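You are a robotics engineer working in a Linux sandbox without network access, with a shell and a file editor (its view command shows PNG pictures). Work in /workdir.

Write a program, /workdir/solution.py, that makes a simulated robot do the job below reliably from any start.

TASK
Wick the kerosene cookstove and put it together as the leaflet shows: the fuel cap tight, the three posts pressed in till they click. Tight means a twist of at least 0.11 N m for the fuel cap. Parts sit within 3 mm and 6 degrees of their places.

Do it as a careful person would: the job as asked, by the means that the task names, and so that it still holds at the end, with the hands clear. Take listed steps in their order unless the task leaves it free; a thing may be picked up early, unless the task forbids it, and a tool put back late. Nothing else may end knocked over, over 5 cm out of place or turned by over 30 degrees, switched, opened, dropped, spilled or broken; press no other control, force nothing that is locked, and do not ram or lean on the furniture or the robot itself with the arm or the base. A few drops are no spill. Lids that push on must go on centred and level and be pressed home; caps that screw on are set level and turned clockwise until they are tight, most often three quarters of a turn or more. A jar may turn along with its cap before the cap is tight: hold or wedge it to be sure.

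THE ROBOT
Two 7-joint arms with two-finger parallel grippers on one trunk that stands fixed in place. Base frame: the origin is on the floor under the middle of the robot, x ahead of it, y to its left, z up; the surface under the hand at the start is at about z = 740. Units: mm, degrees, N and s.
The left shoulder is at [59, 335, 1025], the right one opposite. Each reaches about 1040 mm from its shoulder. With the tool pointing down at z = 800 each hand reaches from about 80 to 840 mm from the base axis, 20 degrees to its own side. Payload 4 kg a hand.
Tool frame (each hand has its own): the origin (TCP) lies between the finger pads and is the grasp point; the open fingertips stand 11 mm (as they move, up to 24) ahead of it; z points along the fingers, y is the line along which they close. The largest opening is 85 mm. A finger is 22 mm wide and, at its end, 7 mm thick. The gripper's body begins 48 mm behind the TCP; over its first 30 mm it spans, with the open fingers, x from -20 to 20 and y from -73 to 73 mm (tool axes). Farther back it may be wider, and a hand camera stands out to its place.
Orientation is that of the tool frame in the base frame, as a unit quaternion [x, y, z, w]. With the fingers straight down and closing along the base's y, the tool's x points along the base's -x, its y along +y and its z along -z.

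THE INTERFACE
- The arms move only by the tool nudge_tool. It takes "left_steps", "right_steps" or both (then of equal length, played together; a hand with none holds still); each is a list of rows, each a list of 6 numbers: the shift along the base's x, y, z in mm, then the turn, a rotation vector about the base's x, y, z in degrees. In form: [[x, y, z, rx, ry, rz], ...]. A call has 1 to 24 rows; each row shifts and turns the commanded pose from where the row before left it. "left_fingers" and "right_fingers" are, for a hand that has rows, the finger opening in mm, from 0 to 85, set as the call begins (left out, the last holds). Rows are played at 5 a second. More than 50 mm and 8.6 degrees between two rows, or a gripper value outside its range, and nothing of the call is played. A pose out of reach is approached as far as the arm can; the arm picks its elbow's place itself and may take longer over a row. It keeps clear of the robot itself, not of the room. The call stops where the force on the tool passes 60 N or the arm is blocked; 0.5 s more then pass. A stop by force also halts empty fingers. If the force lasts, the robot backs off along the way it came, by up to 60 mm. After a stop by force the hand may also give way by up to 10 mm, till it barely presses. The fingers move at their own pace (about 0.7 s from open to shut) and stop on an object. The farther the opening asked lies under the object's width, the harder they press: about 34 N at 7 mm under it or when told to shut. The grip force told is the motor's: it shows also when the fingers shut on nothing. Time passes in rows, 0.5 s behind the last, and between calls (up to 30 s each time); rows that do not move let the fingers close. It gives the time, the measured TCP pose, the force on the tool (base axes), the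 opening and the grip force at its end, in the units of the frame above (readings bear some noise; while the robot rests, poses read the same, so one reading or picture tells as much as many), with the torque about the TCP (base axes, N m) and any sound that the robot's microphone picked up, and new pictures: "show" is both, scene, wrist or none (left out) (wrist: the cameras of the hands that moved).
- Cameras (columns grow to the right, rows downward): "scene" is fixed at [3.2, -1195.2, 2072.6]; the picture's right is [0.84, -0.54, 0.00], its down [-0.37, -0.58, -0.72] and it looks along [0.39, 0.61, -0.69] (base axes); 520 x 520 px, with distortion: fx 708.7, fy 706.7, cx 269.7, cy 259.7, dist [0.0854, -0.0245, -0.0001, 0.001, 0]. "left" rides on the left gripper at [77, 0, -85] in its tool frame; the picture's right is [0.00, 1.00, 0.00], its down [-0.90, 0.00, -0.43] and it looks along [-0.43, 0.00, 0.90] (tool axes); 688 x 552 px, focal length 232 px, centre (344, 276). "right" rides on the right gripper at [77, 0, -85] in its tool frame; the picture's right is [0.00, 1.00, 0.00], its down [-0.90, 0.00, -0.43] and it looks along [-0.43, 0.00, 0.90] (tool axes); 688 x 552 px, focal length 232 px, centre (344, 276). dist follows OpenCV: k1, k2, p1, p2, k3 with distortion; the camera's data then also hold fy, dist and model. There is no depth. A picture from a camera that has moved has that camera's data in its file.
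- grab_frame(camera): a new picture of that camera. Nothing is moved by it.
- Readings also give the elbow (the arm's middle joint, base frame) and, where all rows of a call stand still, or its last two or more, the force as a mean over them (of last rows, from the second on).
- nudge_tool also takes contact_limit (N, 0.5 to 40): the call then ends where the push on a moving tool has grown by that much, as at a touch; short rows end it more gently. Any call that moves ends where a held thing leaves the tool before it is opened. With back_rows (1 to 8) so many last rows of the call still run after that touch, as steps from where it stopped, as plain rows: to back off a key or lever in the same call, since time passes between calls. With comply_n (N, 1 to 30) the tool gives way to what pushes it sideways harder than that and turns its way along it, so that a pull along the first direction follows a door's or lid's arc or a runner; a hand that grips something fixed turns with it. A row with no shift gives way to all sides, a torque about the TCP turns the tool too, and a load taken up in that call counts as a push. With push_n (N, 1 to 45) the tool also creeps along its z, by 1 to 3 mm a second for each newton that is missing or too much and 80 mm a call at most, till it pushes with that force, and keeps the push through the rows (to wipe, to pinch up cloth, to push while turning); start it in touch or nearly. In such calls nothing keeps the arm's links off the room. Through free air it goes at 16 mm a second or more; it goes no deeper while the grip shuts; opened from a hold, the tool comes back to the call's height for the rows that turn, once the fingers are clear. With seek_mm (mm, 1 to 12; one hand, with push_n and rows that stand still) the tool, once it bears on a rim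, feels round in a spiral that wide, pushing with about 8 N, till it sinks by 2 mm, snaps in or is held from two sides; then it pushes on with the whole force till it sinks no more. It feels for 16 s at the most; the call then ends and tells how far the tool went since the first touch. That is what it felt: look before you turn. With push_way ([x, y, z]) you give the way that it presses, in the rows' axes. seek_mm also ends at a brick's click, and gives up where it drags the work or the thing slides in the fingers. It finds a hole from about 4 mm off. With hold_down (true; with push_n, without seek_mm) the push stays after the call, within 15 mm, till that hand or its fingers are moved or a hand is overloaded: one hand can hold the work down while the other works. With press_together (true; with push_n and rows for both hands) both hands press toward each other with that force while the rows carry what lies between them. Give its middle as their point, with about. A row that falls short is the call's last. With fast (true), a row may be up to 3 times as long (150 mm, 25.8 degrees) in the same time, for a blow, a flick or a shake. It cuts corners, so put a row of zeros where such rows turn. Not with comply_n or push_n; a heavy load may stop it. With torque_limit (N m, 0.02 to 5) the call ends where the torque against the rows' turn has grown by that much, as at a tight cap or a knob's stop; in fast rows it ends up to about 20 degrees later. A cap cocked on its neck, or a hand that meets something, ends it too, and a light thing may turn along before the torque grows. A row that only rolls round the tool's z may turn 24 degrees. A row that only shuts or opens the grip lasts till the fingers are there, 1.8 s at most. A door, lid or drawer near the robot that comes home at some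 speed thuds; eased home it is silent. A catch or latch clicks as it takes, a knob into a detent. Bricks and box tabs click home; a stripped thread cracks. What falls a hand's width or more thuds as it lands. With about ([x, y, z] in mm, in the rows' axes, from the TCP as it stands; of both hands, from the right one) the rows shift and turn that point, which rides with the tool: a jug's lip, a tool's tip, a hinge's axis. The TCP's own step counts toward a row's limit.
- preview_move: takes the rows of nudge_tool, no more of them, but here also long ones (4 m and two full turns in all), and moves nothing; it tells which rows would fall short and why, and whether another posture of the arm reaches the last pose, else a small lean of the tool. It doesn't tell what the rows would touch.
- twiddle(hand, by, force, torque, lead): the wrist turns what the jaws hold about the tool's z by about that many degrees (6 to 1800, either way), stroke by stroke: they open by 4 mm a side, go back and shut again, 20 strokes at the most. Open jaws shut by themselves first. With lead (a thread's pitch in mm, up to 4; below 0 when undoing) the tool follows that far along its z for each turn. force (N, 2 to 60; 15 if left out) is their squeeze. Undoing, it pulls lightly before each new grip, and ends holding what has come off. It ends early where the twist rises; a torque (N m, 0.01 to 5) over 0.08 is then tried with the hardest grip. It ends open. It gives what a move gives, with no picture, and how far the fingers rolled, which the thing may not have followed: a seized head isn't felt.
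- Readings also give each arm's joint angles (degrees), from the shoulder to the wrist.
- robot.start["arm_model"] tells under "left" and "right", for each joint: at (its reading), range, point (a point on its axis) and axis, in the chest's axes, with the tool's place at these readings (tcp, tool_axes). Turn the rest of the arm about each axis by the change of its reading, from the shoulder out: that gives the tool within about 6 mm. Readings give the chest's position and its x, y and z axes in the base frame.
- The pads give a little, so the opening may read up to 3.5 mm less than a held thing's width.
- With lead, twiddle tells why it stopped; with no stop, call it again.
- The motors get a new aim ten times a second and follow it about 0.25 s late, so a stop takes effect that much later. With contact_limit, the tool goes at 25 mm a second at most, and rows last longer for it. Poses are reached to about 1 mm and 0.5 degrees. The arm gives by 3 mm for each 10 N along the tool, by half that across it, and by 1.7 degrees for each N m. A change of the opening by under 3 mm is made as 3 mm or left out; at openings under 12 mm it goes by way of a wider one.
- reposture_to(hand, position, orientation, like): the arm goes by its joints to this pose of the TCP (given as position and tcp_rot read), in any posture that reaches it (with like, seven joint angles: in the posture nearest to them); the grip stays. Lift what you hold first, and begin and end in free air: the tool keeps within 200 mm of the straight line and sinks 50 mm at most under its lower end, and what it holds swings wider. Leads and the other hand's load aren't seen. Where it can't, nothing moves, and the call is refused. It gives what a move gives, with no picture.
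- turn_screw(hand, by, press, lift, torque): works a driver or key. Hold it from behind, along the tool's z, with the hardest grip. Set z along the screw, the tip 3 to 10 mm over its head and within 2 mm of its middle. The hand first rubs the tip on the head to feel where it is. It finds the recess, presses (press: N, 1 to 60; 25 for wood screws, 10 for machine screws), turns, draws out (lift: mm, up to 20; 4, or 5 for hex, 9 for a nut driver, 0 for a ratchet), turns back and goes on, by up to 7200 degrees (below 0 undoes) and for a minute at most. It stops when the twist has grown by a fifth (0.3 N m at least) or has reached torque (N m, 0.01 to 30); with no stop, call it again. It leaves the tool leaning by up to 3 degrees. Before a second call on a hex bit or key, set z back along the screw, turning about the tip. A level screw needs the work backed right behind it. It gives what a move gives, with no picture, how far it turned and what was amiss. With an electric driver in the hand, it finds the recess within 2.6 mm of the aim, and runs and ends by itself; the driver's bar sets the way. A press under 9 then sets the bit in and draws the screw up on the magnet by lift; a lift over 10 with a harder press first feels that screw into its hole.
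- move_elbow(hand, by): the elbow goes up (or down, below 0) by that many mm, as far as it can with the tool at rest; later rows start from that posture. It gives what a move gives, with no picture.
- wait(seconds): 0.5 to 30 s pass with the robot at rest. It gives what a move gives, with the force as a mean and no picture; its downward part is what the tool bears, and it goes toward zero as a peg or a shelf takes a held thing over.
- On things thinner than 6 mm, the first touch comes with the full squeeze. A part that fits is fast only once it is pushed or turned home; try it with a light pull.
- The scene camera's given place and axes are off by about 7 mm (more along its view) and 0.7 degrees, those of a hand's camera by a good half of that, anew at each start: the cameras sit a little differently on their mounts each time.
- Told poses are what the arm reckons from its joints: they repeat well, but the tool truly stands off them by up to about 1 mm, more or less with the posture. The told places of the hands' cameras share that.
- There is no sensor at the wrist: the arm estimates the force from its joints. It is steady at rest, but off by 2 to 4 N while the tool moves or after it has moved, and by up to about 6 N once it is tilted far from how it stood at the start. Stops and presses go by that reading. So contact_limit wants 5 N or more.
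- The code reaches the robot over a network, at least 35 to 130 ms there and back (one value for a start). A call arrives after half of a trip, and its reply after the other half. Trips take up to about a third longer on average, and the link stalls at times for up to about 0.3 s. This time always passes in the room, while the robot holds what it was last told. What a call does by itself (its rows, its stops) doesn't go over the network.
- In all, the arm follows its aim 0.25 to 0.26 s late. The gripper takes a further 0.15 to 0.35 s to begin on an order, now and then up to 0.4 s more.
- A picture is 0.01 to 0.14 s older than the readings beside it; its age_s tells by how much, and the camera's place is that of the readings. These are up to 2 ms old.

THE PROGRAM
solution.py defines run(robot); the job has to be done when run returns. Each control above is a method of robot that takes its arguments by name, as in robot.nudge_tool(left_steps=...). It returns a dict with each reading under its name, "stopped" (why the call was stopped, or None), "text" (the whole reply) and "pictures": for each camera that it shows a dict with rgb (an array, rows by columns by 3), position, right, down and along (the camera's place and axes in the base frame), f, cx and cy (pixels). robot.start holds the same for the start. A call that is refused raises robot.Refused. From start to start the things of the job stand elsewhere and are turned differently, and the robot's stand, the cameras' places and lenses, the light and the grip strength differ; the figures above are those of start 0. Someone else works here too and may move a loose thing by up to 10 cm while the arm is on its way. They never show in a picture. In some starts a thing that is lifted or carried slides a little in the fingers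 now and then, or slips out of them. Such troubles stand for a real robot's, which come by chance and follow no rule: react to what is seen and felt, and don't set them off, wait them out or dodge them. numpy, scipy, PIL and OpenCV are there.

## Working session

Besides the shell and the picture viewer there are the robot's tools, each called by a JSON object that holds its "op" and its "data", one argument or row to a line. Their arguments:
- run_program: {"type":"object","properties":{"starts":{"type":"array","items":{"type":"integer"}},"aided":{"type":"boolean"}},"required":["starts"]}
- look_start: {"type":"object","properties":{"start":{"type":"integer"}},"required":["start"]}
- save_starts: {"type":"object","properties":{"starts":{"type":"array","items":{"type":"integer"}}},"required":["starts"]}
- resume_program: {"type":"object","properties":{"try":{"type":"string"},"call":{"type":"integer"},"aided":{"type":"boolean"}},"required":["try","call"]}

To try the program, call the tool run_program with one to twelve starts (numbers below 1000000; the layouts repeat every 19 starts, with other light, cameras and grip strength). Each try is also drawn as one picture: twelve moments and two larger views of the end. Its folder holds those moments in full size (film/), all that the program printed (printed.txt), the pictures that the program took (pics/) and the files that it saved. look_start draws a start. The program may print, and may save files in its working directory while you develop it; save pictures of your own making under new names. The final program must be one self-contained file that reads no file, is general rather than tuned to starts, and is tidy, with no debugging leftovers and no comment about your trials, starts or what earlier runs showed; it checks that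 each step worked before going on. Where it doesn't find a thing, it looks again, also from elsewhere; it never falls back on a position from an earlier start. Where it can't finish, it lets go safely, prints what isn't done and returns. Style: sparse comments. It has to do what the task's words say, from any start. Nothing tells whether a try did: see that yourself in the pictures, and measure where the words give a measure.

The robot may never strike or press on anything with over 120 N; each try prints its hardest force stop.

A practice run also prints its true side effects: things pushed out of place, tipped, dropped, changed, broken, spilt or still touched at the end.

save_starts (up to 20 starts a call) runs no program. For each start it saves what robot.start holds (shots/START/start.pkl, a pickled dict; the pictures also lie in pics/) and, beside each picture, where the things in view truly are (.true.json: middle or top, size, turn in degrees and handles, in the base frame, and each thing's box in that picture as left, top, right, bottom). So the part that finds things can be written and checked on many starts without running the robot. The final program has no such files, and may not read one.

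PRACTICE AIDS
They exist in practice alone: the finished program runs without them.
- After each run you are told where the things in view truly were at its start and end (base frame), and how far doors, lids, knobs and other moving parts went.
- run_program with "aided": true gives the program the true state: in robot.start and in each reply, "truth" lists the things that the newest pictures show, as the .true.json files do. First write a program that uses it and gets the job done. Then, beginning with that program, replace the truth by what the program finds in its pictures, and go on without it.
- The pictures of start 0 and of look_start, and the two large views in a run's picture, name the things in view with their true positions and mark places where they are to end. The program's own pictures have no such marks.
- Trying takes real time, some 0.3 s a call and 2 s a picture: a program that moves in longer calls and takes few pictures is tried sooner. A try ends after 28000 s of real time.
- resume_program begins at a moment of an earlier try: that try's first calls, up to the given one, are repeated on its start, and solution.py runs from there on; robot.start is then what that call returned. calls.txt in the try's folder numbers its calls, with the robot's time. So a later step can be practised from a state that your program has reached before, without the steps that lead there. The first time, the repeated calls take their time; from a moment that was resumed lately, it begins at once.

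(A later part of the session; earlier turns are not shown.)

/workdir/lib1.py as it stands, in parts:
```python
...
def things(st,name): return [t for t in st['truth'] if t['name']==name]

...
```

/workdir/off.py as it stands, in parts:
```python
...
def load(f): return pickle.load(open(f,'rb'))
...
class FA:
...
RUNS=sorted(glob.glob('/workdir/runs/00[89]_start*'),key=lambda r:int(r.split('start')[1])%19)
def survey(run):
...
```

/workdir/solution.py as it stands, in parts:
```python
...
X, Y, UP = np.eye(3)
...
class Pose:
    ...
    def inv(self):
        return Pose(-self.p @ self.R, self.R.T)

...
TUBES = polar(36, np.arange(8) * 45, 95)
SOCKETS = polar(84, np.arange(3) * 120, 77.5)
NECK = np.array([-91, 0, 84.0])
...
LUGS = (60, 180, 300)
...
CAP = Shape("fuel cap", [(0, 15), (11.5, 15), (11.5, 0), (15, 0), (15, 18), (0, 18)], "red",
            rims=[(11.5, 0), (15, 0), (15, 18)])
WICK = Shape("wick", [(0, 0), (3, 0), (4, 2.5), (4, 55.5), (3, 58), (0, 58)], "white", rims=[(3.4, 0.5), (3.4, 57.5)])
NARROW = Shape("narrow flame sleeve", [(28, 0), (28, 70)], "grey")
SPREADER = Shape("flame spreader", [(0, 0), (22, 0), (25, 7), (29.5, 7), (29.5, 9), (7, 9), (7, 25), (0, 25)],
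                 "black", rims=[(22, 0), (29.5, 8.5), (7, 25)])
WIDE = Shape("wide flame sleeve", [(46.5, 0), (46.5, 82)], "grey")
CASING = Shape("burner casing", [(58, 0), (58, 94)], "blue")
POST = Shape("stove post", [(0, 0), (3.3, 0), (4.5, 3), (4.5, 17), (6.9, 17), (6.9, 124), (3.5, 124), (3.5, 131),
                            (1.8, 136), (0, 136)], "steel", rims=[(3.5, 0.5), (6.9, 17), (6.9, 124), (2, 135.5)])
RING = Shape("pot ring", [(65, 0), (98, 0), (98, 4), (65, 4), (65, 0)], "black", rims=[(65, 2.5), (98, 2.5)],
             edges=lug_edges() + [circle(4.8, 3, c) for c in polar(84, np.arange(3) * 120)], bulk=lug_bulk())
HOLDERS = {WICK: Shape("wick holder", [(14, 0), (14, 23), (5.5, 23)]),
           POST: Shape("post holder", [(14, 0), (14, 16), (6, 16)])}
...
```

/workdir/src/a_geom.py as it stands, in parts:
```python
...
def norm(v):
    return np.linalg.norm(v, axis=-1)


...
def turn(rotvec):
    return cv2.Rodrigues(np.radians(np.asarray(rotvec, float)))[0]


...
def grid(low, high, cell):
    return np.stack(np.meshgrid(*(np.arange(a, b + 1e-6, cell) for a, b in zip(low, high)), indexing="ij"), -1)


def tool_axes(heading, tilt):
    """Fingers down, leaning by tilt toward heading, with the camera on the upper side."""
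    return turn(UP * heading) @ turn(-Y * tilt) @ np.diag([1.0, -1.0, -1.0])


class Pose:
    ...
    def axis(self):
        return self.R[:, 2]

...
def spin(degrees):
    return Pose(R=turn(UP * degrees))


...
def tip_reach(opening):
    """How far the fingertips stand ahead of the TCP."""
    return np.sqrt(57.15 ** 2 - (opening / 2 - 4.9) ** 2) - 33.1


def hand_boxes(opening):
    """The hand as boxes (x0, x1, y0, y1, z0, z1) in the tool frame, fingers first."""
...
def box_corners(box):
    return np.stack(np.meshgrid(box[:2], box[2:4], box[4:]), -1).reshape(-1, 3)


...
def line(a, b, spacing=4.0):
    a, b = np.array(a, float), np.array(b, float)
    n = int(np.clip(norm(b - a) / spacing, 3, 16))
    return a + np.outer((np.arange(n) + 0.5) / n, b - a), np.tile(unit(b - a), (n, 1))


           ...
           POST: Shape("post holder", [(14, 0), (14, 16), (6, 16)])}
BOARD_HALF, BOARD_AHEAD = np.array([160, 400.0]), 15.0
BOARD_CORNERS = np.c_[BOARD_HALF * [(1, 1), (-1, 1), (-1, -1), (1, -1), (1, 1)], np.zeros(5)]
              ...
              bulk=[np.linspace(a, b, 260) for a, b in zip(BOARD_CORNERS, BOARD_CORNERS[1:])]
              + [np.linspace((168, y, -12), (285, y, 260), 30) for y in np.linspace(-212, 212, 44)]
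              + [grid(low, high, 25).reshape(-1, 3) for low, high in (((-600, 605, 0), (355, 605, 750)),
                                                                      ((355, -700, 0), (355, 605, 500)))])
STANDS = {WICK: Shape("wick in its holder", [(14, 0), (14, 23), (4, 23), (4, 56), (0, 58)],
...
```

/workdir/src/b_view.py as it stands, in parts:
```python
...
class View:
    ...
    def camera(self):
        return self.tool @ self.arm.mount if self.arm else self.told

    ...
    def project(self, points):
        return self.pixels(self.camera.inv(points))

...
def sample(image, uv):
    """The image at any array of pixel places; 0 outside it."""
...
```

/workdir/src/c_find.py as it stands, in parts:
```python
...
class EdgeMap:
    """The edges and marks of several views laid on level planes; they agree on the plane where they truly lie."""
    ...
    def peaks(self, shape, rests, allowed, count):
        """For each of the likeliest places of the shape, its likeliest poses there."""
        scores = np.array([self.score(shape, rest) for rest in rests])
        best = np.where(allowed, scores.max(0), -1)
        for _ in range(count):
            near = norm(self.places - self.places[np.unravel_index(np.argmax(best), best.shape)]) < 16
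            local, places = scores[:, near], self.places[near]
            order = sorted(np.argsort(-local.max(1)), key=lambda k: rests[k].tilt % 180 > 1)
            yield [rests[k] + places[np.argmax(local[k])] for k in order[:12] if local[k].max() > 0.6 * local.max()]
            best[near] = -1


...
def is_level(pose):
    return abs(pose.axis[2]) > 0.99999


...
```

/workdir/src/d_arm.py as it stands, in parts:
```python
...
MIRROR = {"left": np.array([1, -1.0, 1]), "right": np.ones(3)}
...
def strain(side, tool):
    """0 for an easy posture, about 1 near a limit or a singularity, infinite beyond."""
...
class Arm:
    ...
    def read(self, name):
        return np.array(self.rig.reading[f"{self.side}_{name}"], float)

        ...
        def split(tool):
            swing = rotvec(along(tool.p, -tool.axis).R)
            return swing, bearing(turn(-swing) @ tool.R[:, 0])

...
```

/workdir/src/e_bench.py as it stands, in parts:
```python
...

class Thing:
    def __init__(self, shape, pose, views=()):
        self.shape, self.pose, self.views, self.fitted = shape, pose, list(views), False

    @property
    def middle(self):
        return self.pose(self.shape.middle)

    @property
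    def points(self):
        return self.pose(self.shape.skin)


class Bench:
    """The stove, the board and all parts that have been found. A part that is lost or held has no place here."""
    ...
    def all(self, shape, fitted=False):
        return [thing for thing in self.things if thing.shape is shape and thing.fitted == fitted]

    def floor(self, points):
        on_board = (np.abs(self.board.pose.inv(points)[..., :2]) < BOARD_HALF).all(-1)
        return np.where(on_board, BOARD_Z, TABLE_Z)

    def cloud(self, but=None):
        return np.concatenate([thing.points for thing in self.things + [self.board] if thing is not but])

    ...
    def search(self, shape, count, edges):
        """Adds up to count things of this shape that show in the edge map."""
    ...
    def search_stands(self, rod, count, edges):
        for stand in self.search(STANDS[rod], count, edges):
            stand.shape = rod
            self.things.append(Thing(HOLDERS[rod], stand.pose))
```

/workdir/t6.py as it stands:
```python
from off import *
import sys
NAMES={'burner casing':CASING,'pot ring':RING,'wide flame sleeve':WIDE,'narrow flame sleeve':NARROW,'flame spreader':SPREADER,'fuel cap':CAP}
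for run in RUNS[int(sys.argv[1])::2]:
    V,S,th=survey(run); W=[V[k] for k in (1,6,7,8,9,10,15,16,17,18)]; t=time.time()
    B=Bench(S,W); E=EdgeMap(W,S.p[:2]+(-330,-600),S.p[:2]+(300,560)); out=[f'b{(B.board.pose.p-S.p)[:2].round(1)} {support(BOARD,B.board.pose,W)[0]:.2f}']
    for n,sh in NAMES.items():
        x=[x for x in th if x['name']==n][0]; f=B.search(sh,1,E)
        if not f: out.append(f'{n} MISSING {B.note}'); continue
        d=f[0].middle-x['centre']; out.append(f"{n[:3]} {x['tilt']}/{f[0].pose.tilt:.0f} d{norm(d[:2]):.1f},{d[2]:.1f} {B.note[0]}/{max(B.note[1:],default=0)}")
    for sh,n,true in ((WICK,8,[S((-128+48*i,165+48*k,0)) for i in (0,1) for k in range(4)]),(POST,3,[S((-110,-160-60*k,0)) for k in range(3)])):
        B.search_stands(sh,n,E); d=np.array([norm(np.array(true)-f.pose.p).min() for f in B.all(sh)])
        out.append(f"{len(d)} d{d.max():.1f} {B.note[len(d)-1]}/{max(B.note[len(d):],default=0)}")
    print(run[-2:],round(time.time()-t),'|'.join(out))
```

View /workdir/start0/pics/000_scene.png

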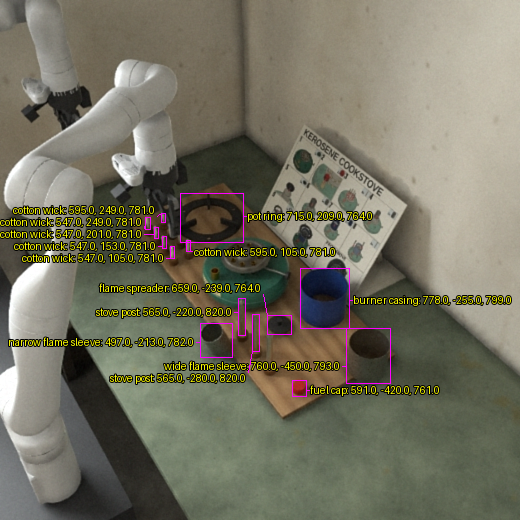

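```bash
cd /workdir && ls runs runs/009_start34 2>/dev/null; ls runs/009_start3*/ | head -60; cat start0/pics/000_scene.true.json 2>/dev/null | head -50; ls shots | tr '\n' ' '
```

```text
runs:
002_start1
003_start0
004_start9
005_start9
006_start9
007_start9
008_start18
008_start5
009_start19
009_start20
009_start21
009_start22
009_start23
009_start26
009_start27
009_start31
009_start32
009_start33
009_start34
009_start36

runs/009_start34:
cal.pkl
calls.txt
film
film.png
log.txt
pics
printed.txt
solution.py
start.pkl
v001.pkl
v001.png
v002.pkl
v002.png
v003.pkl
v003.png
v004.pkl
v004.png
v005.pkl
v005.png
v006.pkl
v006.png
v007.pkl
v007.png
v008.pkl
v008.png
v009.pkl
v009.png
v010.pkl
v010.png
v011.pkl
v011.png
v012.pkl
v012.png
v013.pkl
v013.png
v014.pkl
v014.png
v015.pkl
v015.png
v016.pkl
v016.png
v017.pkl
v017.png
v018.pkl
v018.png
runs/009_start31/:
cal.pkl
calls.txt
film
film.png
log.txt
pics
printed.txt
solution.py
start.pkl
v001.pkl
v001.png
v002.pkl
v002.png
v003.pkl
v003.png
v004.pkl
v004.png
v005.pkl
v005.png
v006.pkl
v006.png
v007.pkl
v007.png
v008.pkl
v008.png
v009.pkl
v009.png
v010.pkl
v010.png
v011.pkl
v011.png
v012.pkl
v012.png
v013.pkl
v013.png
v014.pkl
v014.png
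v015.pkl
v015.png
v016.pkl
v016.png
v017.pkl
v017.png
v018.pkl
v018.png

runs/009_start32/:
cal.pkl
calls.txt
film
film.png
log.txt
pics
printed.txt
solution.py
start.pkl
v001.pkl
v001.png
v002.pkl
0 1 10 11 12 13 14 15 16 17 18 2 3 4 5 6 7 8 9 
```

```bash
cd /workdir && cat > t7.py <<'E'
from off import *
import sys
run=[r for r in RUNS if r.endswith(sys.argv[1])][0]
V,S,th=survey(run); W=[V[k] for k in (1,6,7,8,9,10,15,16,17,18)]
P=grid((S.p[0]-250,S.p[1]-500,752),(S.p[0]+250,S.p[1]+500,752),1)[:,:,0]
acc=0;ws=1e-6
for v in W:
    uv=v.project(P); ray=P-v.camera.p; w=sample(v.free,uv)*(ray[...,2]**2/(ray**2).sum(-1))**8*(ray@v.camera.axis>0)
    acc=acc+sample(v.image,uv)*w[...,None]; ws=ws+w
M=(255*(acc/ws[...,None]/255)**.7).astype(np.uint8)[::-1,::-1]
im=Image.fromarray(M); d=ImageDraw.Draw(im)
for x in range(-250,251,50): d.text((0,250-x),str(x),fill=(255,255,0)); d.line([(0,250-x),(8,250-x)],fill=(255,255,0))
for y in range(-450,451,50): d.text((500-y,0),str(y),fill=(255,255,0)); d.line([(500-y,10),(500-y,18)],fill=(255,255,0))
im.save('v/a.png'); print(S.p,[(t['name'],t['centre'],t.get('size')) for t in th if 'wick' not in t['name'] and 'post' not in t['name']])
E
python t7.py 34
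```

```text
[725.  40. 752.] [('narrow flame sleeve', [715.0, -140.0, 787.0], [56.0, 56.0, 70.0]), ('flame spreader', [899.0, -308.0, 761.0], [59.0, 59.0, 25.0]), ('wide flame sleeve', [718.0, -379.0, 790.0], [93.0, 93.0, 82.0]), ('burner casing', [828.0, -155.0, 799.0], [116.0, 116.0, 94.0]), ('pot ring', [785.0, 300.0, 764.0], [196.0, 196.0, 24.0]), ('fuel cap', [593.0, -337.0, 761.0], [31.0, 29.0, 18.0])]
```

View /workdir/v/a.png

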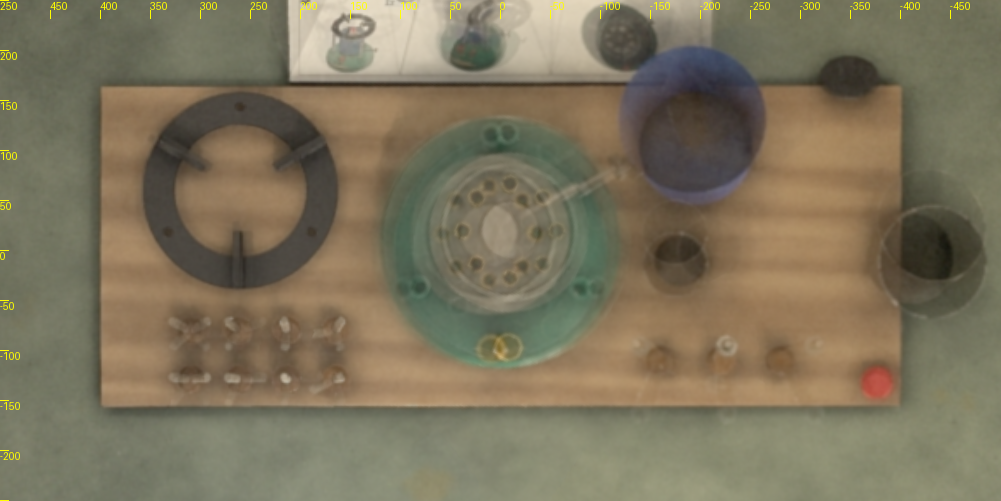

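```bash
cd /workdir && python - <<'E'
import re
s=open('src/a_geom.py').read()
s=s.replace("np.array([160, 400.0]), 15.0","np.array([160, 400.0]), 5.0")
s=s.replace("np.linspace((168, y, -12), (285, y, 260), 30)","np.linspace((164, y, -12), (290, y, 260), 30)").replace("((355, -700, 0), (355, 605, 500))","((365, -700, 0), (365, 605, 500))").replace("(355, 605, 750)","(365, 605, 750)")
open('src/a_geom.py','w').write(s)
s=open('src/c_find.py').read()
s=s.replace("""        for _ in range(count):
            near =""","""        for _ in range(count):
            if best.max() <= 0:
                return
            near =""")
open('src/c_find.py','w').write(s)
E
(python t6.py 0 > o0.txt 2>&1 &) ; python t6.py 1 > o1.txt 2>&1; sleep 8; cat o0.txt o1.txt
```

```text
Traceback (most recent call last):
  File "/workdir/t6.py", line 8, in <module>
    x=[x for x in th if x['name']==n][0]; f=B.search(sh,1,E)
                                            ~~~~~~~~^^^^^^^^
  File "/workdir/src/e_bench.py", line 58, in search
    views = nearest(edges.views, poses[0](shape.middle))
                                 ~~~~~^^^
IndexError: list index out of range
20 9 b[ 4.9 -1.6] 0.50|bur 0/0 d1.1,1.1 0.58/0.54|pot 0/0 d0.7,0.0 0.56/0.11|wid 0/0 d1.5,0.0 0.51/0|nar 0/0 d0.7,0.0 0.56/0.27|fla 0/0 d1.8,0.5 0.7/0.7|fue 32/34 d0.6,1.0 0.73/0.73|8 d2.0 0.52/0.21|3 d0.9 0.41/0.2
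22 8 b[4.8 0.1] 0.69|bur 0/0 d0.6,0.1 0.64/0.64|pot 0/0 d0.9,0.0 0.66/0.15|wid 0/0 d1.1,0.0 0.58/0|nar 0/0 d0.1,0.0 0.64/0.3|fla 0/0 d0.3,-0.7 0.7/0.69|fue 180/180 d1.8,0.0 0.56/0.56|8 d1.2 0.52/0.21|3 d1.0 0.45/0.19
t5 8 b[ 5.7 -0.9] 0.65|bur 0/0 d0.7,0.1 0.73/0.73|pot 0/0 d2.0,0.0 0.7/0.14|wid 0/0 d1.0,0.0 0.64/0|nar 90/91 d1.0,0.2 0.62/0.27|fla 27/27 d0.8,1.0 0.66/0.66|fue 0/0 d0.9,0.0 0.74/0.74|8 d1.7 0.54/0.25|3 d0.8 0.48/0.16
27 8 b[ 4.1 -1.1] 0.58|bur 0/0 d0.6,0.1 0.66/0.66|pot 0/0 d1.1,0.0 0.68/0.14|wid 0/0 d1.2,0.0 0.64/0.2|nar 19/20 d0.2,-0.0 0.65/0.3|fla 0/0 d0.7,1.2 0.62/0.62|fue 0/0 d1.1,0.0 0.75/0.75|8 d1.2 0.59/0.23|3 d1.3 0.47/0.19
32 8 b[ 5.3 -0.2] 0.48|bur 0/0 d0.5,0.1 0.63/0.63|pot 0/0 d0.5,0.0 0.6/0.14|wid 0/0 d1.1,0.0 0.55/0|nar 90/92 d1.9,0.0 0.57/0.22|fla 0/0 d0.3,0.5 0.67/0.67|fue 0/0 d1.0,0.0 0.69/0.69|8 d0.8 0.56/0.56|3 d0.4 0.39/0.12
34 7 b[ 4.2 -0.5] 0.67|bur 0/0 d0.4,0.1 0.61/0.61|pot 0/0 d0.8,0.0 0.69/0.17|wid 12/12 d0.5,-0.3 0.58/0|nar 0/0 d0.3,0.0 0.56/0.26|fla 28/28 d0.3,0.5 0.58/0.22|fue 0/0 d0.6,0.0 0.66/0.66|8 d1.0 0.57/0.23|3 d0.4 0.44/0.19
18 7 b[ 5.  -0.5] 0.56|bur 0/0 d0.8,1.7 0.67/0.66|pot 0/0 d0.6,0.0 0.45/0.11|wid 9/10 d2.4,1.7 0.6/0|nar 0/0 d0.4,0.0 0.6/0.19|fla 0/0 d0.5,0.7 0.75/0.75|fue 0/0 d0.9,0.0 0.63/0.63|8 d2.2 0.38/0.2|3 d0.8 0.46/0.17
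```

```bash
cd /workdir && python - <<'E'
s=open('src/c_find.py').read()
s=s.replace("""            order = sorted(np.argsort(-local.max(1)), key=lambda k: rests[k].tilt % 180 > 1)
            yield [rests[k] + places[np.argmax(local[k])] for k in order[:12] if local[k].max() > 0.6 * local.max()]
""","""            good = [k for k in np.argsort(-local.max(1)) if local[k].max() > 0.6 * local.max()]
            good.sort(key=lambda k: not is_level(rests[k]))
            yield [rests[k] + places[np.argmax(local[k])] for k in good[:12]]
""")
open('src/c_find.py','w').write(s)
E
python t6.py 0 2>&1 | cut -c1-260; python - <<'E'
from off import *
V,S,th=survey(RUNS[0]); print(th[0]); print([ (t['name'][:6],t.get('tilt')) for t in th])
E
grep -n "snap\|stopped" runs/00[3-7]*/printed.txt | cut -c1-260 | head -20
```

```text
19 8 b[ 4.7 -0. ] 0.56|bur 0/0 d1.0,2.5 0.64/0.64|pot 0/0 d1.4,0.0 0.59/0.1|wid 0/0 d1.2,0.0 0.53/0|nar 18/19 d1.6,0.0 0.64/0.31|fla 0/0 d0.4,0.5 0.62/0.62|fue 0/0 d0.3,0.0 0.69/0.69|8 d1.9 0.5/0.24|3 d1.0 0.45/0.13
21 8 b[ 4.6 -0. ] 0.63|bur 0/0 d1.8,0.1 0.59/0.59|pot 0/0 d0.5,0.0 0.65/0.15|wid 0/0 d1.7,0.0 0.57/0|nar 0/0 d0.8,0.0 0.66/0.21|fla 0/0 d1.3,0.5 0.68/0.68|fue 180/180 d0.9,0.0 0.58/0.57|8 d0.4 0.53/0.19|3 d0.9 0.46/0.18
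23 8 b[ 4.4 -0.4] 0.54|bur 0/0 d0.1,0.1 0.62/0.62|pot 0/0 d1.5,0.0 0.59/0.13|wid 9/10 d2.1,2.2 0.49/0|nar 0/0 d0.6,0.0 0.6/0.28|fla 24/24 d0.7,0.9 0.59/0.59|fue 0/0 d1.1,0.0 0.74/0.74|8 d1.3 0.5/0.17|3 d0.9 0.43/0.15
26 8 b[ 5.2 -0. ] 0.55|bur 0/0 d0.4,0.1 0.71/0.71|pot 0/0 d0.5,0.0 0.62/0.13|wid 0/0 d0.7,0.0 0.62/0|nar 0/0 d0.2,0.0 0.7/0.26|fla 0/0 d0.5,0.5 0.64/0.64|fue 31/32 d0.2,-0.6 0.84/0.83|8 d1.0 0.54/0.24|3 d0.4 0.44/0.16
31 8 b[3.9 0.2] 0.54|bur 0/0 d1.7,3.1 0.61/0.59|pot 0/0 d1.1,0.0 0.65/0|wid 0/0 d1.8,0.0 0.62/0|nar 0/0 d0.4,0.0 0.62/0.29|fla 0/0 d0.8,0.5 0.66/0.66|fue 31/33 d1.8,0.9 0.72/0.72|8 d1.4 0.57/0.21|3 d0.3 0.42/0.17
33 8 b[ 6.9 -0.5] 0.49|bur 0/0 d2.4,0.2 0.64/0.64|pot 0/0 d0.9,0.0 0.5/0.12|wid 12/12 d2.8,0.4 0.52/0|nar 0/0 d2.8,0.0 0.56/0.21|fla 0/0 d2.8,0.5 0.59/0.59|fue 0/0 d2.7,0.0 0.65/0.65|8 d1.0 0.45/0.19|3 d2.3 0.43/0.15
36 9 b[5.3 0.8] 0.59|bur 0/0 d0.5,1.4 0.69/0.69|pot 0/0 d2.1,0.0 0.69/0.13|wid 14/14 d0.6,-0.8 0.66/0.66|nar 0/0 d0.7,0.0 0.64/0.25|fla 21/22 d0.2,1.1 0.66/0.66|fue 0/0 d0.3,0.0 0.68/0.68|8 d1.1 0.53/0.21|3 d1.0 0.48/0.19
{'name': 'cotton wick', 'centre': [595.0, 105.0, 781.0], 'size': [8.0, 8.0, 58.0], 'yaw': -90.0, 'tilt': 0, 'foot_top_z': [752.0, 810.0]}
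[('cotton', 0), ('cotton', 0), ('cotton', 0), ('cotton', 0), ('cotton', 0), ('cotton', 0), ('cotton', 0), ('cotton', 0), ('narrow', 18), ('flame ', 0), ('wide f', 0), ('burner', 0), ('pot ri', 0), ('fuel c', 0), ('stove ', 0), ('stove ', 0)]
runs/003_start0/printed.txt:21:dict_keys(['stopped', 'text', 'taken', 'truth', 'pictures']) taken
runs/006_start9/printed.txt:6:boss 26.8 [625.1, -9.6, 875.0] F [0.1, 0.3, -1.7] T [-0.02, 0.14, 0.11] o 0.0 28.0 stopped in row 8 (right hand): the force on the tool changed by as much as was asked; the commanded pose now lies on the row's line, as far along a
runs/006_start9/printed.txt:10:board 38.6 [590.1, -356.5, 775.8] F [0.8, -0.9, 0.7] T [0.13, 0.09, 0.17] o 0.0 28.0 stopped in row 10 (right hand): the force on the tool changed by as much as was asked; the commanded pose now lies on the row's line, as far alo
runs/006_start9/printed.txt:36:on neck 66.3 [534.4, -10.2, 854.9] F [1.5, 0.0, 0.4] T [-0.06, 0.29, 0.1] o 29.7 35.3 stopped in row 12 (right hand): the force on the tool changed by as much as was asked; the commanded pose now lies on the row's line, as far al
runs/006_start9/printed.txt:38:turn 68.9 [533.9, -8.4, 854.2] F [0.6, 1.3, 0.9] T [0.08, -0.04, 0.04] o 29.7 34.8 stopped in row 3 (right hand): the torque grew by the amount asked; the commanded pose is now the measured one ['stopped in row 3 (right hand): th
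runs/006_start9/printed.txt:59:stopped in row 3 (right hand): the torque grew by the amount asked; the commanded pose is now the measured one
runs/006_start9/printed.txt:64:in 91.0 [657.3, -6.4, 878.8] F [-0.4, 0.2, 2.4] T [0.14, 0.22, 0.11] o 8.1 35.2 stopped in row 11 (left hand): the force on the tool changed by as much as was asked; the commanded pose now lies on the row's line, as far along as 
runs/006_start9/printed.txt:70:in 113.8 [647.1, -31.3, 878.5] F [-0.4, -1.5, 2.1] T [0.14, 0.19, 0.17] o 8.1 35.2 stopped in row 11 (left hand): the force on the tool changed by as much as was asked; the commanded pose now lies on the row's line, as far along 
runs/007_start9/printed.txt:5:on neck 35.2 [534.4, -9.6, 866.3] F [0.4, -1.1, 0.2] T [0.18, 0.02, 0.08] o 29.7 35.2 ["stopped in row 9 (right hand): the force on the tool changed by as much as was asked; the commanded pose now lies on the row's line, as far al
runs/007_start9/printed.txt:8:tw 123.8 [534.6, -11.3, 868.0] F [1.3, -0.5, -0.4] T [0.11, 0.17, -0.07] o 0.0 26.2 ['fingers rolled: 200.0', 'strokes: 2', 'stopped: the grip shut on nothing']
runs/007_start9/printed.txt:10:tw 126.2 [534.5, -11.2, 868.0] F [0.9, -0.5, -0.9] T [0.12, 0.15, -0.06] o 0.0 26.5 ['fingers rolled: 0.0', 'strokes: 0', 'stopped: the jaws are shut, and hold nothing']
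runs/007_start9/printed.txt:14:down 145.0 [626.3, -9.3, 905.6] F [-1.4, 0.9, 0.5] T [0.01, -0.1, 0.08] o 55.7 35.0 ["stopped in row 13 (right hand): the force on the tool changed by as much as was asked; the commanded pose now lies on the row's line, as far al
runs/007_start9/printed.txt:18:down 167.9 [620.4, -11.7, 942.7] F [-0.2, 1.4, 1.2] T [-0.16, -0.04, 0.13] o 14.0 34.7 ["stopped in row 11 (right hand): the force on the tool changed by as much as was asked; the commanded pose now lies on the row's line, as far
runs/007_start9/printed.txt:22:down 187.9 [619.3, -67.1, 940.0] F [-1.7, 0.3, 0.4] T [-0.01, -0.18, 0.3] o 4.8 32.2 ["stopped in row 13 (right hand): the force on the tool changed by as much as was asked; the commanded pose now lies on the row's line, as far a
runs/007_start9/printed.txt:27:down 205.5 [708.4, -14.1, 961.2] F [0.4, 0.2, 0.9] T [-0.07, 0.03, 0.16] o 13.1 35.0 ["stopped in row 7 (right hand): the force on the tool changed by as much as was asked; the commanded pose now lies on the row's line, as far al
runs/007_start9/printed.txt:39:down 232.3 [578.6, 60.4, 961.2] F [1.7, -0.1, 1.1] T [-0.08, 0.28, 0.17] o 13.6 35.6 ["stopped in row 7 (right hand): the force on the tool changed by as much as was asked; the commanded pose now lies on the row's line, as far al
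runs/007_start9/printed.txt:51:down 259.1 [578.4, -85.2, 944.8] F [0.5, 0.5, -0.7] T [0.1, 0.12, 0.19] o 14.0 35.0 ["stopped in row 15 (right hand): the force on the tool changed by as much as was asked; the commanded pose now lies on the row's line, as far al
runs/007_start9/printed.txt:58:  press 263.7 [579.1, -83.9, 943.3] F [-1.8, -1.1, 14.1] T [0.28, 0.1, 0.12] o 14.0 34.8 ['heard: snap']
runs/007_start9/printed.txt:63:down 284.5 [550.8, -9.4, 980.7] F [0.0, -1.1, -1.2] T [0.11, 0.22, -0.01] o 6.9 35.4 ["stopped in row 8 (left hand): the force on the tool changed by as much as was asked; the commanded pose now lies on the row's line, as far alo
```

```bash
cd /workdir && sed -n '36,62p' runs/006_start9/printed.txt | cut -c1-420; sed -n '5,13p;51,62p' runs/007_start9/printed.txt | cut -c1-420
```

```text
on neck 66.3 [534.4, -10.2, 854.9] F [1.5, 0.0, 0.4] T [-0.06, 0.29, 0.1] o 29.7 35.3 stopped in row 12 (right hand): the force on the tool changed by as much as was asked; the commanded pose now lies on the row's line, as far along as the tool got ["stopped in row 12 (right hand): the force on the tool changed by as much as was asked; the commanded pose now lies on the row's line, as far along as the tool got"]
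turn 67.7 [534.5, -10.0, 854.6] F [-0.8, -0.2, 4.1] T [-0.14, 0.02, 0.09] o 29.7 35.0 None []
turn 68.9 [533.9, -8.4, 854.2] F [0.6, 1.3, 0.9] T [0.08, -0.04, 0.04] o 29.7 34.8 stopped in row 3 (right hand): the torque grew by the amount asked; the commanded pose is now the measured one ['stopped in row 3 (right hand): the torque grew by the amount asked; the commanded pose is now the measured one']
time: 68.9
left_position: [559.8, 330.0, 1050.1]
left_tcp_rot: [0.991, 0.0, 0.131, -0.002]
left_ft_force: [-0.4, 0.0, 0.8]
left_ft_torque: [-0.01, 0.04, 0.01]
left_opening: 85.1
left_finger_force: 0.1
left_joint angles: [-18.7, 17.9, -25.5, 88.3, 10.4, 60.7, -8.7]
left_elbow: [178.2, 376.0, 1426.0]
right_position: [533.9, -8.4, 854.2]
right_tcp_rot: [0.591, 0.807, 0.002, 0.003]
right_ft_force: [0.6, 1.3, 0.9]
right_ft_torque: [0.08, -0.04, 0.04]
right_opening: 29.7
right_finger_force: 34.8
right_joint angles: [12.5, 53.6, -45.4, 73.6, 38.7, 67.9, 47.3]
right_elbow: [390.0, -264.1, 1278.1]
right joints allow a turn about the tool's z of: [280.0, -140.0]
chest position: [-0.0, -0.0, 1024.9]
chest axes: [[1.0, 0.0, 0.0], [0.0, 1.0, -0.0001], [0.0, 0.0001, 1.0]]
stopped in row 3 (right hand): the torque grew by the amount asked; the commanded pose is now the measured one
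open 70.4 [530.8, -9.7, 853.7] F [-7.4, 0.0, 0.2] T [0.07, -0.04, 0.07] o 38.0 0.0 None []
wick 82.1 [493.1, 158.8, 818.9] F [0.6, -0.3, -0.3] T [0.01, 0.17, 0.02] o 8.1 34.6 None []
lift 83.6 [491.8, 159.2, 949.2] F [-1.6, 0.0, -1.4] T [-0.1, -0.22, 0.04] o 8.1 34.9 None []
on neck 35.2 [534.4, -9.6, 866.3] F [0.4, -1.1, 0.2] T [0.18, 0.02, 0.08] o 29.7 35.2 ["stopped in row 9 (right hand): the force on the tool changed by as much as was asked; the commanded pose now lies on the row's line, as far along as the tool got"]
tw 86.2 [534.7, -10.1, 862.3] F [0.3, -1.2, -0.2] T [0.09, 0.14, -0.01] o 44.4 0.0 ['fingers rolled: 720.0', 'strokes: 5']
[49.2, 47.1, 29.8, 74.4, -23.8, 64.9, -152.1] [{'name': 'fuel cap', 'centre': [534.0, -10.0, 836.0], 'size': [31.0, 29.0, 18.0], 'yaw': 45.0, 'tilt': 0, 'foot_top_z': [827.0, 845.0]}]
tw 123.8 [534.6, -11.3, 868.0] F [1.3, -0.5, -0.4] T [0.11, 0.17, -0.07] o 0.0 26.2 ['fingers rolled: 200.0', 'strokes: 2', 'stopped: the grip shut on nothing']
[29.2, 44.8, -8.5, 73.5, 6.7, 62.1, -13.6] [{'name': 'fuel cap', 'centre': [535.0, -10.0, 835.0], 'size': [31.0, 29.0, 18.0], 'yaw': -157.0, 'tilt': 0, 'foot_top_z': [826.0, 844.0]}]
tw 126.2 [534.5, -11.2, 868.0] F [0.9, -0.5, -0.9] T [0.12, 0.15, -0.06] o 0.0 26.5 ['fingers rolled: 0.0', 'strokes: 0', 'stopped: the jaws are shut, and hold nothing']
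[29.3, 44.8, -8.5, 73.5, 6.7, 62.1, -13.6] [{'name': 'fuel cap', 'centre': [535.0, -10.0, 835.0], 'size': [31.0, 29.0, 18.0], 'yaw': -157.0, 'tilt': 0, 'foot_top_z': [826.0, 844.0]}]
n 133.3 [617.1, -189.6, 815.6] F [-0.7, -1.7, 0.1] T [0.36, -0.1, 0.13] o 55.7 34.6 []
lift 136.8 [615.9, -188.8, 979.1] F [0.4, -1.3, 0.2] T [0.25, 0.07, 0.11] o 55.7 34.5 []
down 259.1 [578.4, -85.2, 944.8] F [0.5, 0.5, -0.7] T [0.1, 0.12, 0.19] o 14.0 35.0 ["stopped in row 15 (right hand): the force on the tool changed by as much as was asked; the commanded pose now lies on the row's line, as far along as the tool got"]
  foot [582.2 -83.  813.7]
  press 259.9 [578.3, -85.4, 944.7] F [0.4, 0.7, 2.6] T [0.08, 0.18, 0.15] o 14.0 35.0 []
  press 260.6 [578.7, -85.0, 944.7] F [-0.2, 0.3, 5.6] T [0.05, 0.24, 0.15] o 14.0 34.1 []
  press 261.4 [579.4, -84.9, 944.6] F [-0.3, -0.2, 8.2] T [0.15, 0.23, 0.18] o 14.0 35.0 []
  press 262.1 [579.3, -84.2, 944.7] F [0.9, 0.0, 11.2] T [-0.01, 0.28, 0.18] o 14.0 35.0 []
  press 262.9 [580.1, -84.2, 944.5] F [-0.2, -0.4, 13.1] T [0.09, 0.22, 0.19] o 14.0 34.2 []
  press 263.7 [579.1, -83.9, 943.3] F [-1.8, -1.1, 14.1] T [0.28, 0.1, 0.12] o 14.0 34.8 ['heard: snap']
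  press 264.4 [579.1, -83.9, 943.3] F [-2.9, -1.4, 17.0] T [0.24, 0.07, 0.14] o 14.0 34.9 []
  press 265.2 [579.1, -83.9, 943.1] F [-3.7, -1.7, 19.3] T [0.22, 0.09, 0.1] o 14.0 34.6 []
r 275.1 [611.1, 250.2, 781.9] F [2.0, 0.4, 3.0] T [-0.05, 0.24, -0.13] o 6.9 34.8 []
lift 278.4 [610.6, 249.9, 1019.3] F [-0.1, -0.2, -5.5] T [0.16, 0.31, -0.02] o 6.9 34.6 []
```

```bash
cd /workdir && cat > src/f_plan.py <<'E'


# ---------------------------------------------------------------- choosing how to hold a part

Grasp = namedtuple("Grasp", "pose width opening cost")
Move = namedtuple("Move", "cost arm grasp pick put")
LOOK_BACK, HEADROOM, STEEPEST = 90.0, 25.0, 63.0


def pinch(pitch, low, width, opening, past=None, wall=0.0, cost=0.0):
    """A grasp in the part's frame. The fingers lean by pitch, end low over the foot and reach past the axis."""
    sin, cos = abs(np.sin(np.radians(pitch))), np.cos(np.radians(pitch))
    past = 11 + 4 * sin if past is None else past
    tip = Pose((np.copysign(past - 11 * cos, pitch) if pitch else 0, wall, low + 11 * sin), tool_axes(0, pitch))
    return Grasp(tip @ Pose(-UP * tip_reach(width)), width, opening, cost + (pitch / 45) ** 2 + 0.3 * (pitch < 0))


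def moved(grasp, change):
    return grasp._replace(pose=change @ grasp.pose)


def end_for_end(shape):
    return Pose(UP * shape.height, turn(X * 180))


LEANS, STEEP = (0, 15, 28, 40), (45, 58, -45, -58)
GRASPS = {
    CAP: [pinch(a, low, 29.7, 46, cost=low / 20) for a in LEANS for low in (3, 7)]
    + [moved(pinch(a, 3, 29.7, 46, past=12), change) for a in STEEP for change in (Pose(), end_for_end(CAP))],
    WICK: [pinch(a, 41.5, 8.1, 24) for a in LEANS] + [pinch(a, 34, 8.1, 24, past=2.6, cost=1) for a in STEEP],
    NARROW: [pinch(a, 42, 55.7, 74) for a in LEANS] + [pinch(a, 36, 55.7, 74) for a in STEEP],
    SPREADER: [pinch(a, 11, 14, 32) for a in LEANS + (50, 58, -15, -28)],
    WIDE: [pinch(a, low, 4.8, 20, wall=wall, cost=(low - 62) / 12)
           for a in (0, 14, 26, 36) for low in (62, 67, 73) for wall in (-45.3, 45.3)],
    CASING: [pinch(a, 83, 4.8, 20, wall=wall) for a in (0, 12, 22, 32) for wall in (-57, 57)],
    POST: [pinch(a, 98, 13.2, 30) for a in LEANS] + [pinch(a, 70, 13.2, 30, past=5, cost=1) for a in STEEP],
    RING: [moved(pinch(a, 5.5, 6.9, 26), spin(LUGS[0]) @ Pose(X * 52) @ spin(way))
           for a in (0, 12, 24, 34) for way in (0, 180)],
}
# How far each part goes down into or over what takes it.
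DEPTHS = {CAP: 6, WICK: 35, NARROW: 28, SPREADER: 7, WIDE: 75, CASING: 82, POST: 18, RING: 12}


def back(tool, distance=LOOK_BACK):
    return tool @ Pose(-UP * distance)


def released(grasp):
    return min(grasp.opening, max(grasp.width + 8, 13))


def hand_points(opening):
    return np.concatenate([box_corners(box) for box in hand_boxes(opening)])


def raised(tool, points, ceiling):
    """The tool, lifted as far as needed for the points that ride with it to be over the ceiling."""
    return tool + UP * max(0, ceiling - tool(points)[:, 2].min())


class Planner:
    """Weighs the ways to work on one thing by the arms' postures and by the room round the hand."""

    def __init__(self, bench, arms, thing):
        self.bench, self.arms, self.thing = bench, arms, thing
        self.clouds = {}
        for arm, other in (arms, arms[::-1]):
            parked = bench.parking(other.side)(grid((-90, -90, -420), (90, 90, 30), 30).reshape(-1, 3))
            self.clouds[arm] = np.concatenate([bench.cloud(but=thing), parked])

    def crowding(self, arm, tool, opening, sweep=0.0):
        """0 with room to spare, 1 at the least room allowed, infinite beyond; the hand comes from sweep back."""
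        boxes = hand_boxes(opening)
        corners = tool(hand_points(opening))
        over_floor = (corners[:, 2] - self.bench.floor(corners)).reshape(-1, 8).min(1)
        boxes[:, 4] -= sweep
        q = tool.inv(self.clouds[arm])
        q = q[(np.abs(q[:, 0]) < 120) & (np.abs(q[:, 1]) < 100) & (q[:, 2] < 45) & (q[:, 2] > -460)]
        apart = norm(np.maximum(boxes[:, None, ::2] - q, q - boxes[:, None, 1::2]).clip(0)).min(1, initial=99)
        fingers = np.arange(len(boxes)) < 4
        least, ample = np.where(fingers, 0.7, 4), np.where(fingers, 5, 16)
        worst = ((ample - np.minimum(apart, over_floor + 0.3)) / (ample - least)).max()
        return np.inf if worst > 1 else max(worst, 0) ** 2

    def effort(self, arm, tool, riding):
        """The strain of working at the pose, of looking at it and of carrying things away from it."""
        if 180 - tool.tilt > STEEPEST:
            return np.inf
        total = strain(arm.side, tool) + (max(0, MIRROR[arm.side][1] * (tool.p - self.bench.stove.pose.p)[1]) / 200) ** 2
        for pose in (back(tool), raised(tool, riding, self.bench.ceiling)):
            if total < np.inf:
                total += strain(arm.side, pose) / 2
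        return total

    def options(self, arm, grasp, poses):
        """(effort, tool, pose) for each turn of each pose about its own axis, the easiest first."""
        shape = self.thing.shape
        riding = np.concatenate([hand_points(grasp.width), grasp.pose.inv(shape.skin[::7])])
        turned = [pose @ spin(a) for pose in poses for a in range(0, 360, 120 if shape is RING else 15)]
        rated = [(self.effort(arm, pose @ grasp.pose, riding), pose) for pose in turned]
        return sorted((option for option in rated if option[0] < np.inf), key=lambda option: option[0])

    def roomiest(self, arm, grasp, opening, options, limit):
        best = None
        for effort, pose in options:
            if effort >= limit:
                break
            tool = pose @ grasp.pose
            cost = effort + 1.5 * self.crowding(arm, tool, opening, LOOK_BACK)
            if cost < limit and all(self.crowding(arm, tool + UP * h, grasp.width) < np.inf for h in (20, 55)):
                limit, best = cost, pose
        return (limit, best) if best else (np.inf, None)

    def move(self, targets, grasps):
        """The best way to take the thing to one of the targets, or None. Pick and put are poses of the thing."""
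        shape, best = self.thing.shape, Move(99, *[None] * 4)
        stances = [self.thing.pose] + [self.thing.pose @ end_for_end(shape)] * (shape in REVERSIBLE)
        for grasp in sorted(grasps, key=lambda grasp: grasp.cost):
            for arm in self.arms:
                picks = grasp.cost < best.cost and self.options(arm, grasp, stances)
                puts = picks and self.options(arm, grasp, targets)
                if puts:
                    spare = best.cost - grasp.cost
                    put_cost, put = self.roomiest(arm, grasp, released(grasp), puts, spare - picks[0][0])
                    pick_cost, pick = self.roomiest(arm, grasp, grasp.opening, picks, spare - put_cost)
                    if pick:
                        best = Move(grasp.cost + pick_cost + put_cost, arm, grasp, pick, put)
        return best if best.arm else None
E
python - <<'E'
s=open('/workdir/src/e_bench.py').read()
s=s.replace('''    def floor(self, points):''','''    @property
    def ceiling(self):
        """The height over which a hand may travel."""
        return max(thing.points[:, 2].max() for thing in self.things) + HEADROOM

    def parking(self, side):
        return parking(side, self.stove.pose.p)

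    def floor(self, points):''')
s=s.replace('''class Thing:''','''HEADROOM = 25.0


def parking(side, stove):
    return Pose((470, stove[1] + (400 if side == "left" else -500), 1100), tool_axes(0, 12))


class Thing:''')
open('/workdir/src/e_bench.py','w').write(s)
s=open('/workdir/src/f_plan.py').read()
s=s.replace("LOOK_BACK, HEADROOM, STEEPEST = 90.0, 25.0, 63.0","LOOK_BACK, STEEPEST = 90.0, 63.0")
open('/workdir/src/f_plan.py','w').write(s)
E
cat > t8.py <<'E'
from off import *
import sys
def bench(run):
    f=run+'/bench.pkl'; V,S,th=survey(run); W=[V[k] for k in (1,6,7,8,9,10,15,16,17,18)]; B=Bench(S,W)
    ALL={s.name:s for s in [CASING,RING,WIDE,NARROW,SPREADER,CAP,WICK,POST,*HOLDERS.values()]}
    if not os.path.exists(f):
        E=EdgeMap(W,S.p[:2]+(-330,-600),S.p[:2]+(300,560))
        for sh in (CASING,RING,WIDE,NARROW,SPREADER,CAP): B.search(sh,1,E)
        B.search_stands(WICK,8,E); B.search_stands(POST,3,E)
        pickle.dump([(t.shape.name,t.pose.p,t.pose.R) for t in B.things[1:]],open(f,'wb'))
    B.things[1:]=[Thing(ALL[n],Pose(p,R)) for n,p,R in load(f)]
    return B,S
arms=[FA('left'),FA('right')]
if __name__=='__main__':
  for run in RUNS[int(sys.argv[1])::2]:
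    B,S=bench(run); out=[]; t0=time.time()
    seats=[(CAP,NECK-UP*6)]+[(WICK,TUBES[k]*(1,1,0)+UP*60) for k in (0,7,1,6,2,5,3,4)]+[(NARROW,UP*90),(SPREADER,UP*153),(WIDE,UP*90),(CASING,UP*90)]+[(POST,s*(1,1,0)+UP*60) for s in SOCKETS]+[(RING,UP*184)]
    for k,(sh,p) in enumerate(seats):
        t=B.all(sh)[0]; seat=S@Pose(p)
        m=None
        if sh is WICK and 1<k<8: pass
        else:
            m=Planner(B,arms,t).move([seat],GRASPS[sh])
            out.append(f"{sh.name.split()[0][:3]}:"+(f"{m.arm.side[0]}{180-m.grasp.pose.tilt:.0f}/{180-(m.pick@m.grasp.pose).tilt:.0f}c{m.cost:.1f}" if m else 'NONE'))
        t.pose=seat; t.fitted=True
    print(int(run.split('start')[1])%19,round(time.time()-t0),' '.join(out))
E
(python t8.py 0 > o0.txt 2>&1 &) ; python t8.py 1 > o1.txt 2>&1; sleep 15; cat o0.txt o1.txt
```

```text
0 2 fue:r0/0c0.2 wic:l28/28c0.8 wic:l15/15c0.4 nar:r45/49c1.3 fla:r15/15c0.6 wid:r26/26c1.6 bur:r22/22c1.1 sto:r28/28c1.9 sto:r28/28c0.8 sto:r15/15c0.1 pot:l34/34c0.9
2 2 fue:NONE wic:l28/28c0.7 wic:l15/15c0.7 nar:r28/28c0.6 fla:r28/28c0.7 wid:r36/36c2.3 bur:r32/32c1.5 sto:NONE sto:r28/28c1.3 sto:r15/15c0.4 pot:l12/12c1.2
4 2 fue:r0/0c0.1 wic:l15/15c0.4 wic:l15/15c0.4 nar:r15/15c0.3 fla:l15/13c0.8 wid:r36/26c2.2 bur:r22/22c1.0 sto:r28/28c1.9 sto:r15/15c0.8 sto:r15/15c0.2 pot:l12/12c0.2
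7 2 fue:l0/32c1.1 wic:l15/15c0.3 wic:l15/15c0.3 nar:r15/15c0.1 fla:r28/28c0.9 wid:r26/26c1.6 bur:r22/22c1.0 sto:r28/28c1.9 sto:r15/15c0.8 sto:r15/15c0.2 pot:l12/12c0.2
12 3 fue:r15/20c0.5 wic:l28/28c0.7 wic:l15/15c0.4 nar:NONE fla:r28/28c1.0 wid:r26/26c1.9 bur:r32/32c1.5 sto:NONE sto:r28/28c1.5 sto:r28/28c0.6 pot:l12/12c0.6
14 2 fue:r15/15c0.3 wic:l28/28c0.9 wic:l15/15c0.8 nar:r15/15c0.1 fla:r15/15c0.2 wid:r36/38c2.2 bur:r22/22c1.1 sto:r28/28c1.9 sto:r15/15c0.5 sto:r15/15c0.1 pot:l34/34c1.1
17 4 fue:r45/45c1.8 wic:l28/28c0.9 wic:l15/15c0.7 nar:NONE fla:r28/31c1.7 wid:r26/33c1.7 bur:r32/32c1.5 sto:NONE sto:r28/28c1.3 sto:r15/15c0.4 pot:l12/12c1.2
1 3 fue:l0/34c2.7 wic:l15/15c0.4 wic:l15/15c0.2 nar:r15/15c0.5 fla:r15/15c0.6 wid:r26/26c1.7 bur:r22/22c1.3 sto:l28/28c2.4 sto:r28/28c1.3 sto:r15/15c0.2 pot:l12/12c0.2
3 3 fue:NONE wic:l28/28c0.9 wic:l15/15c0.3 nar:r0/0c0.2 fla:r15/15c0.6 wid:r26/26c1.6 bur:r22/22c1.0 sto:r15/15c0.8 sto:r15/15c0.3 sto:r0/0c0.1 pot:l12/12c0.9
5 2 fue:r15/15c0.3 wic:l15/15c0.2 wic:l15/15c0.3 nar:l45/46c2.2 fla:r28/1c0.5 wid:r26/26c1.8 bur:r32/32c1.5 sto:l28/28c2.3 sto:r28/28c1.5 sto:r15/15c0.4 pot:l12/12c0.2
8 2 fue:r15/15c0.6 wic:l15/15c0.3 wic:l15/15c0.2 nar:r28/20c1.0 fla:r28/28c1.1 wid:r26/26c1.8 bur:r32/32c1.5 sto:l28/28c2.3 sto:r28/28c1.6 sto:r15/15c0.3 pot:l12/12c0.2
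13 2 fue:r0/0c0.2 wic:l28/28c0.9 wic:l15/15c0.4 nar:l40/48c1.3 fla:r0/0c0.3 wid:r14/14c1.5 bur:r22/22c1.0 sto:r15/15c0.8 sto:r15/15c0.3 sto:r0/0c0.1 pot:l12/12c0.8
15 2 fue:r15/15c0.4 wic:l28/28c0.7 wic:l15/15c0.4 nar:r28/28c1.0 fla:NONE wid:r26/33c1.8 bur:r32/32c1.5 sto:NONE sto:r28/28c1.5 sto:r28/28c0.6 pot:l12/12c0.6
18 3 fue:NONE wic:l28/28c0.7 wic:l15/15c0.3 nar:NONE fla:r28/28c1.1 wid:NONE bur:r32/32c1.6 sto:l28/28c2.8 sto:l28/28c1.8 sto:r28/28c0.6 pot:l12/12c0.3
```

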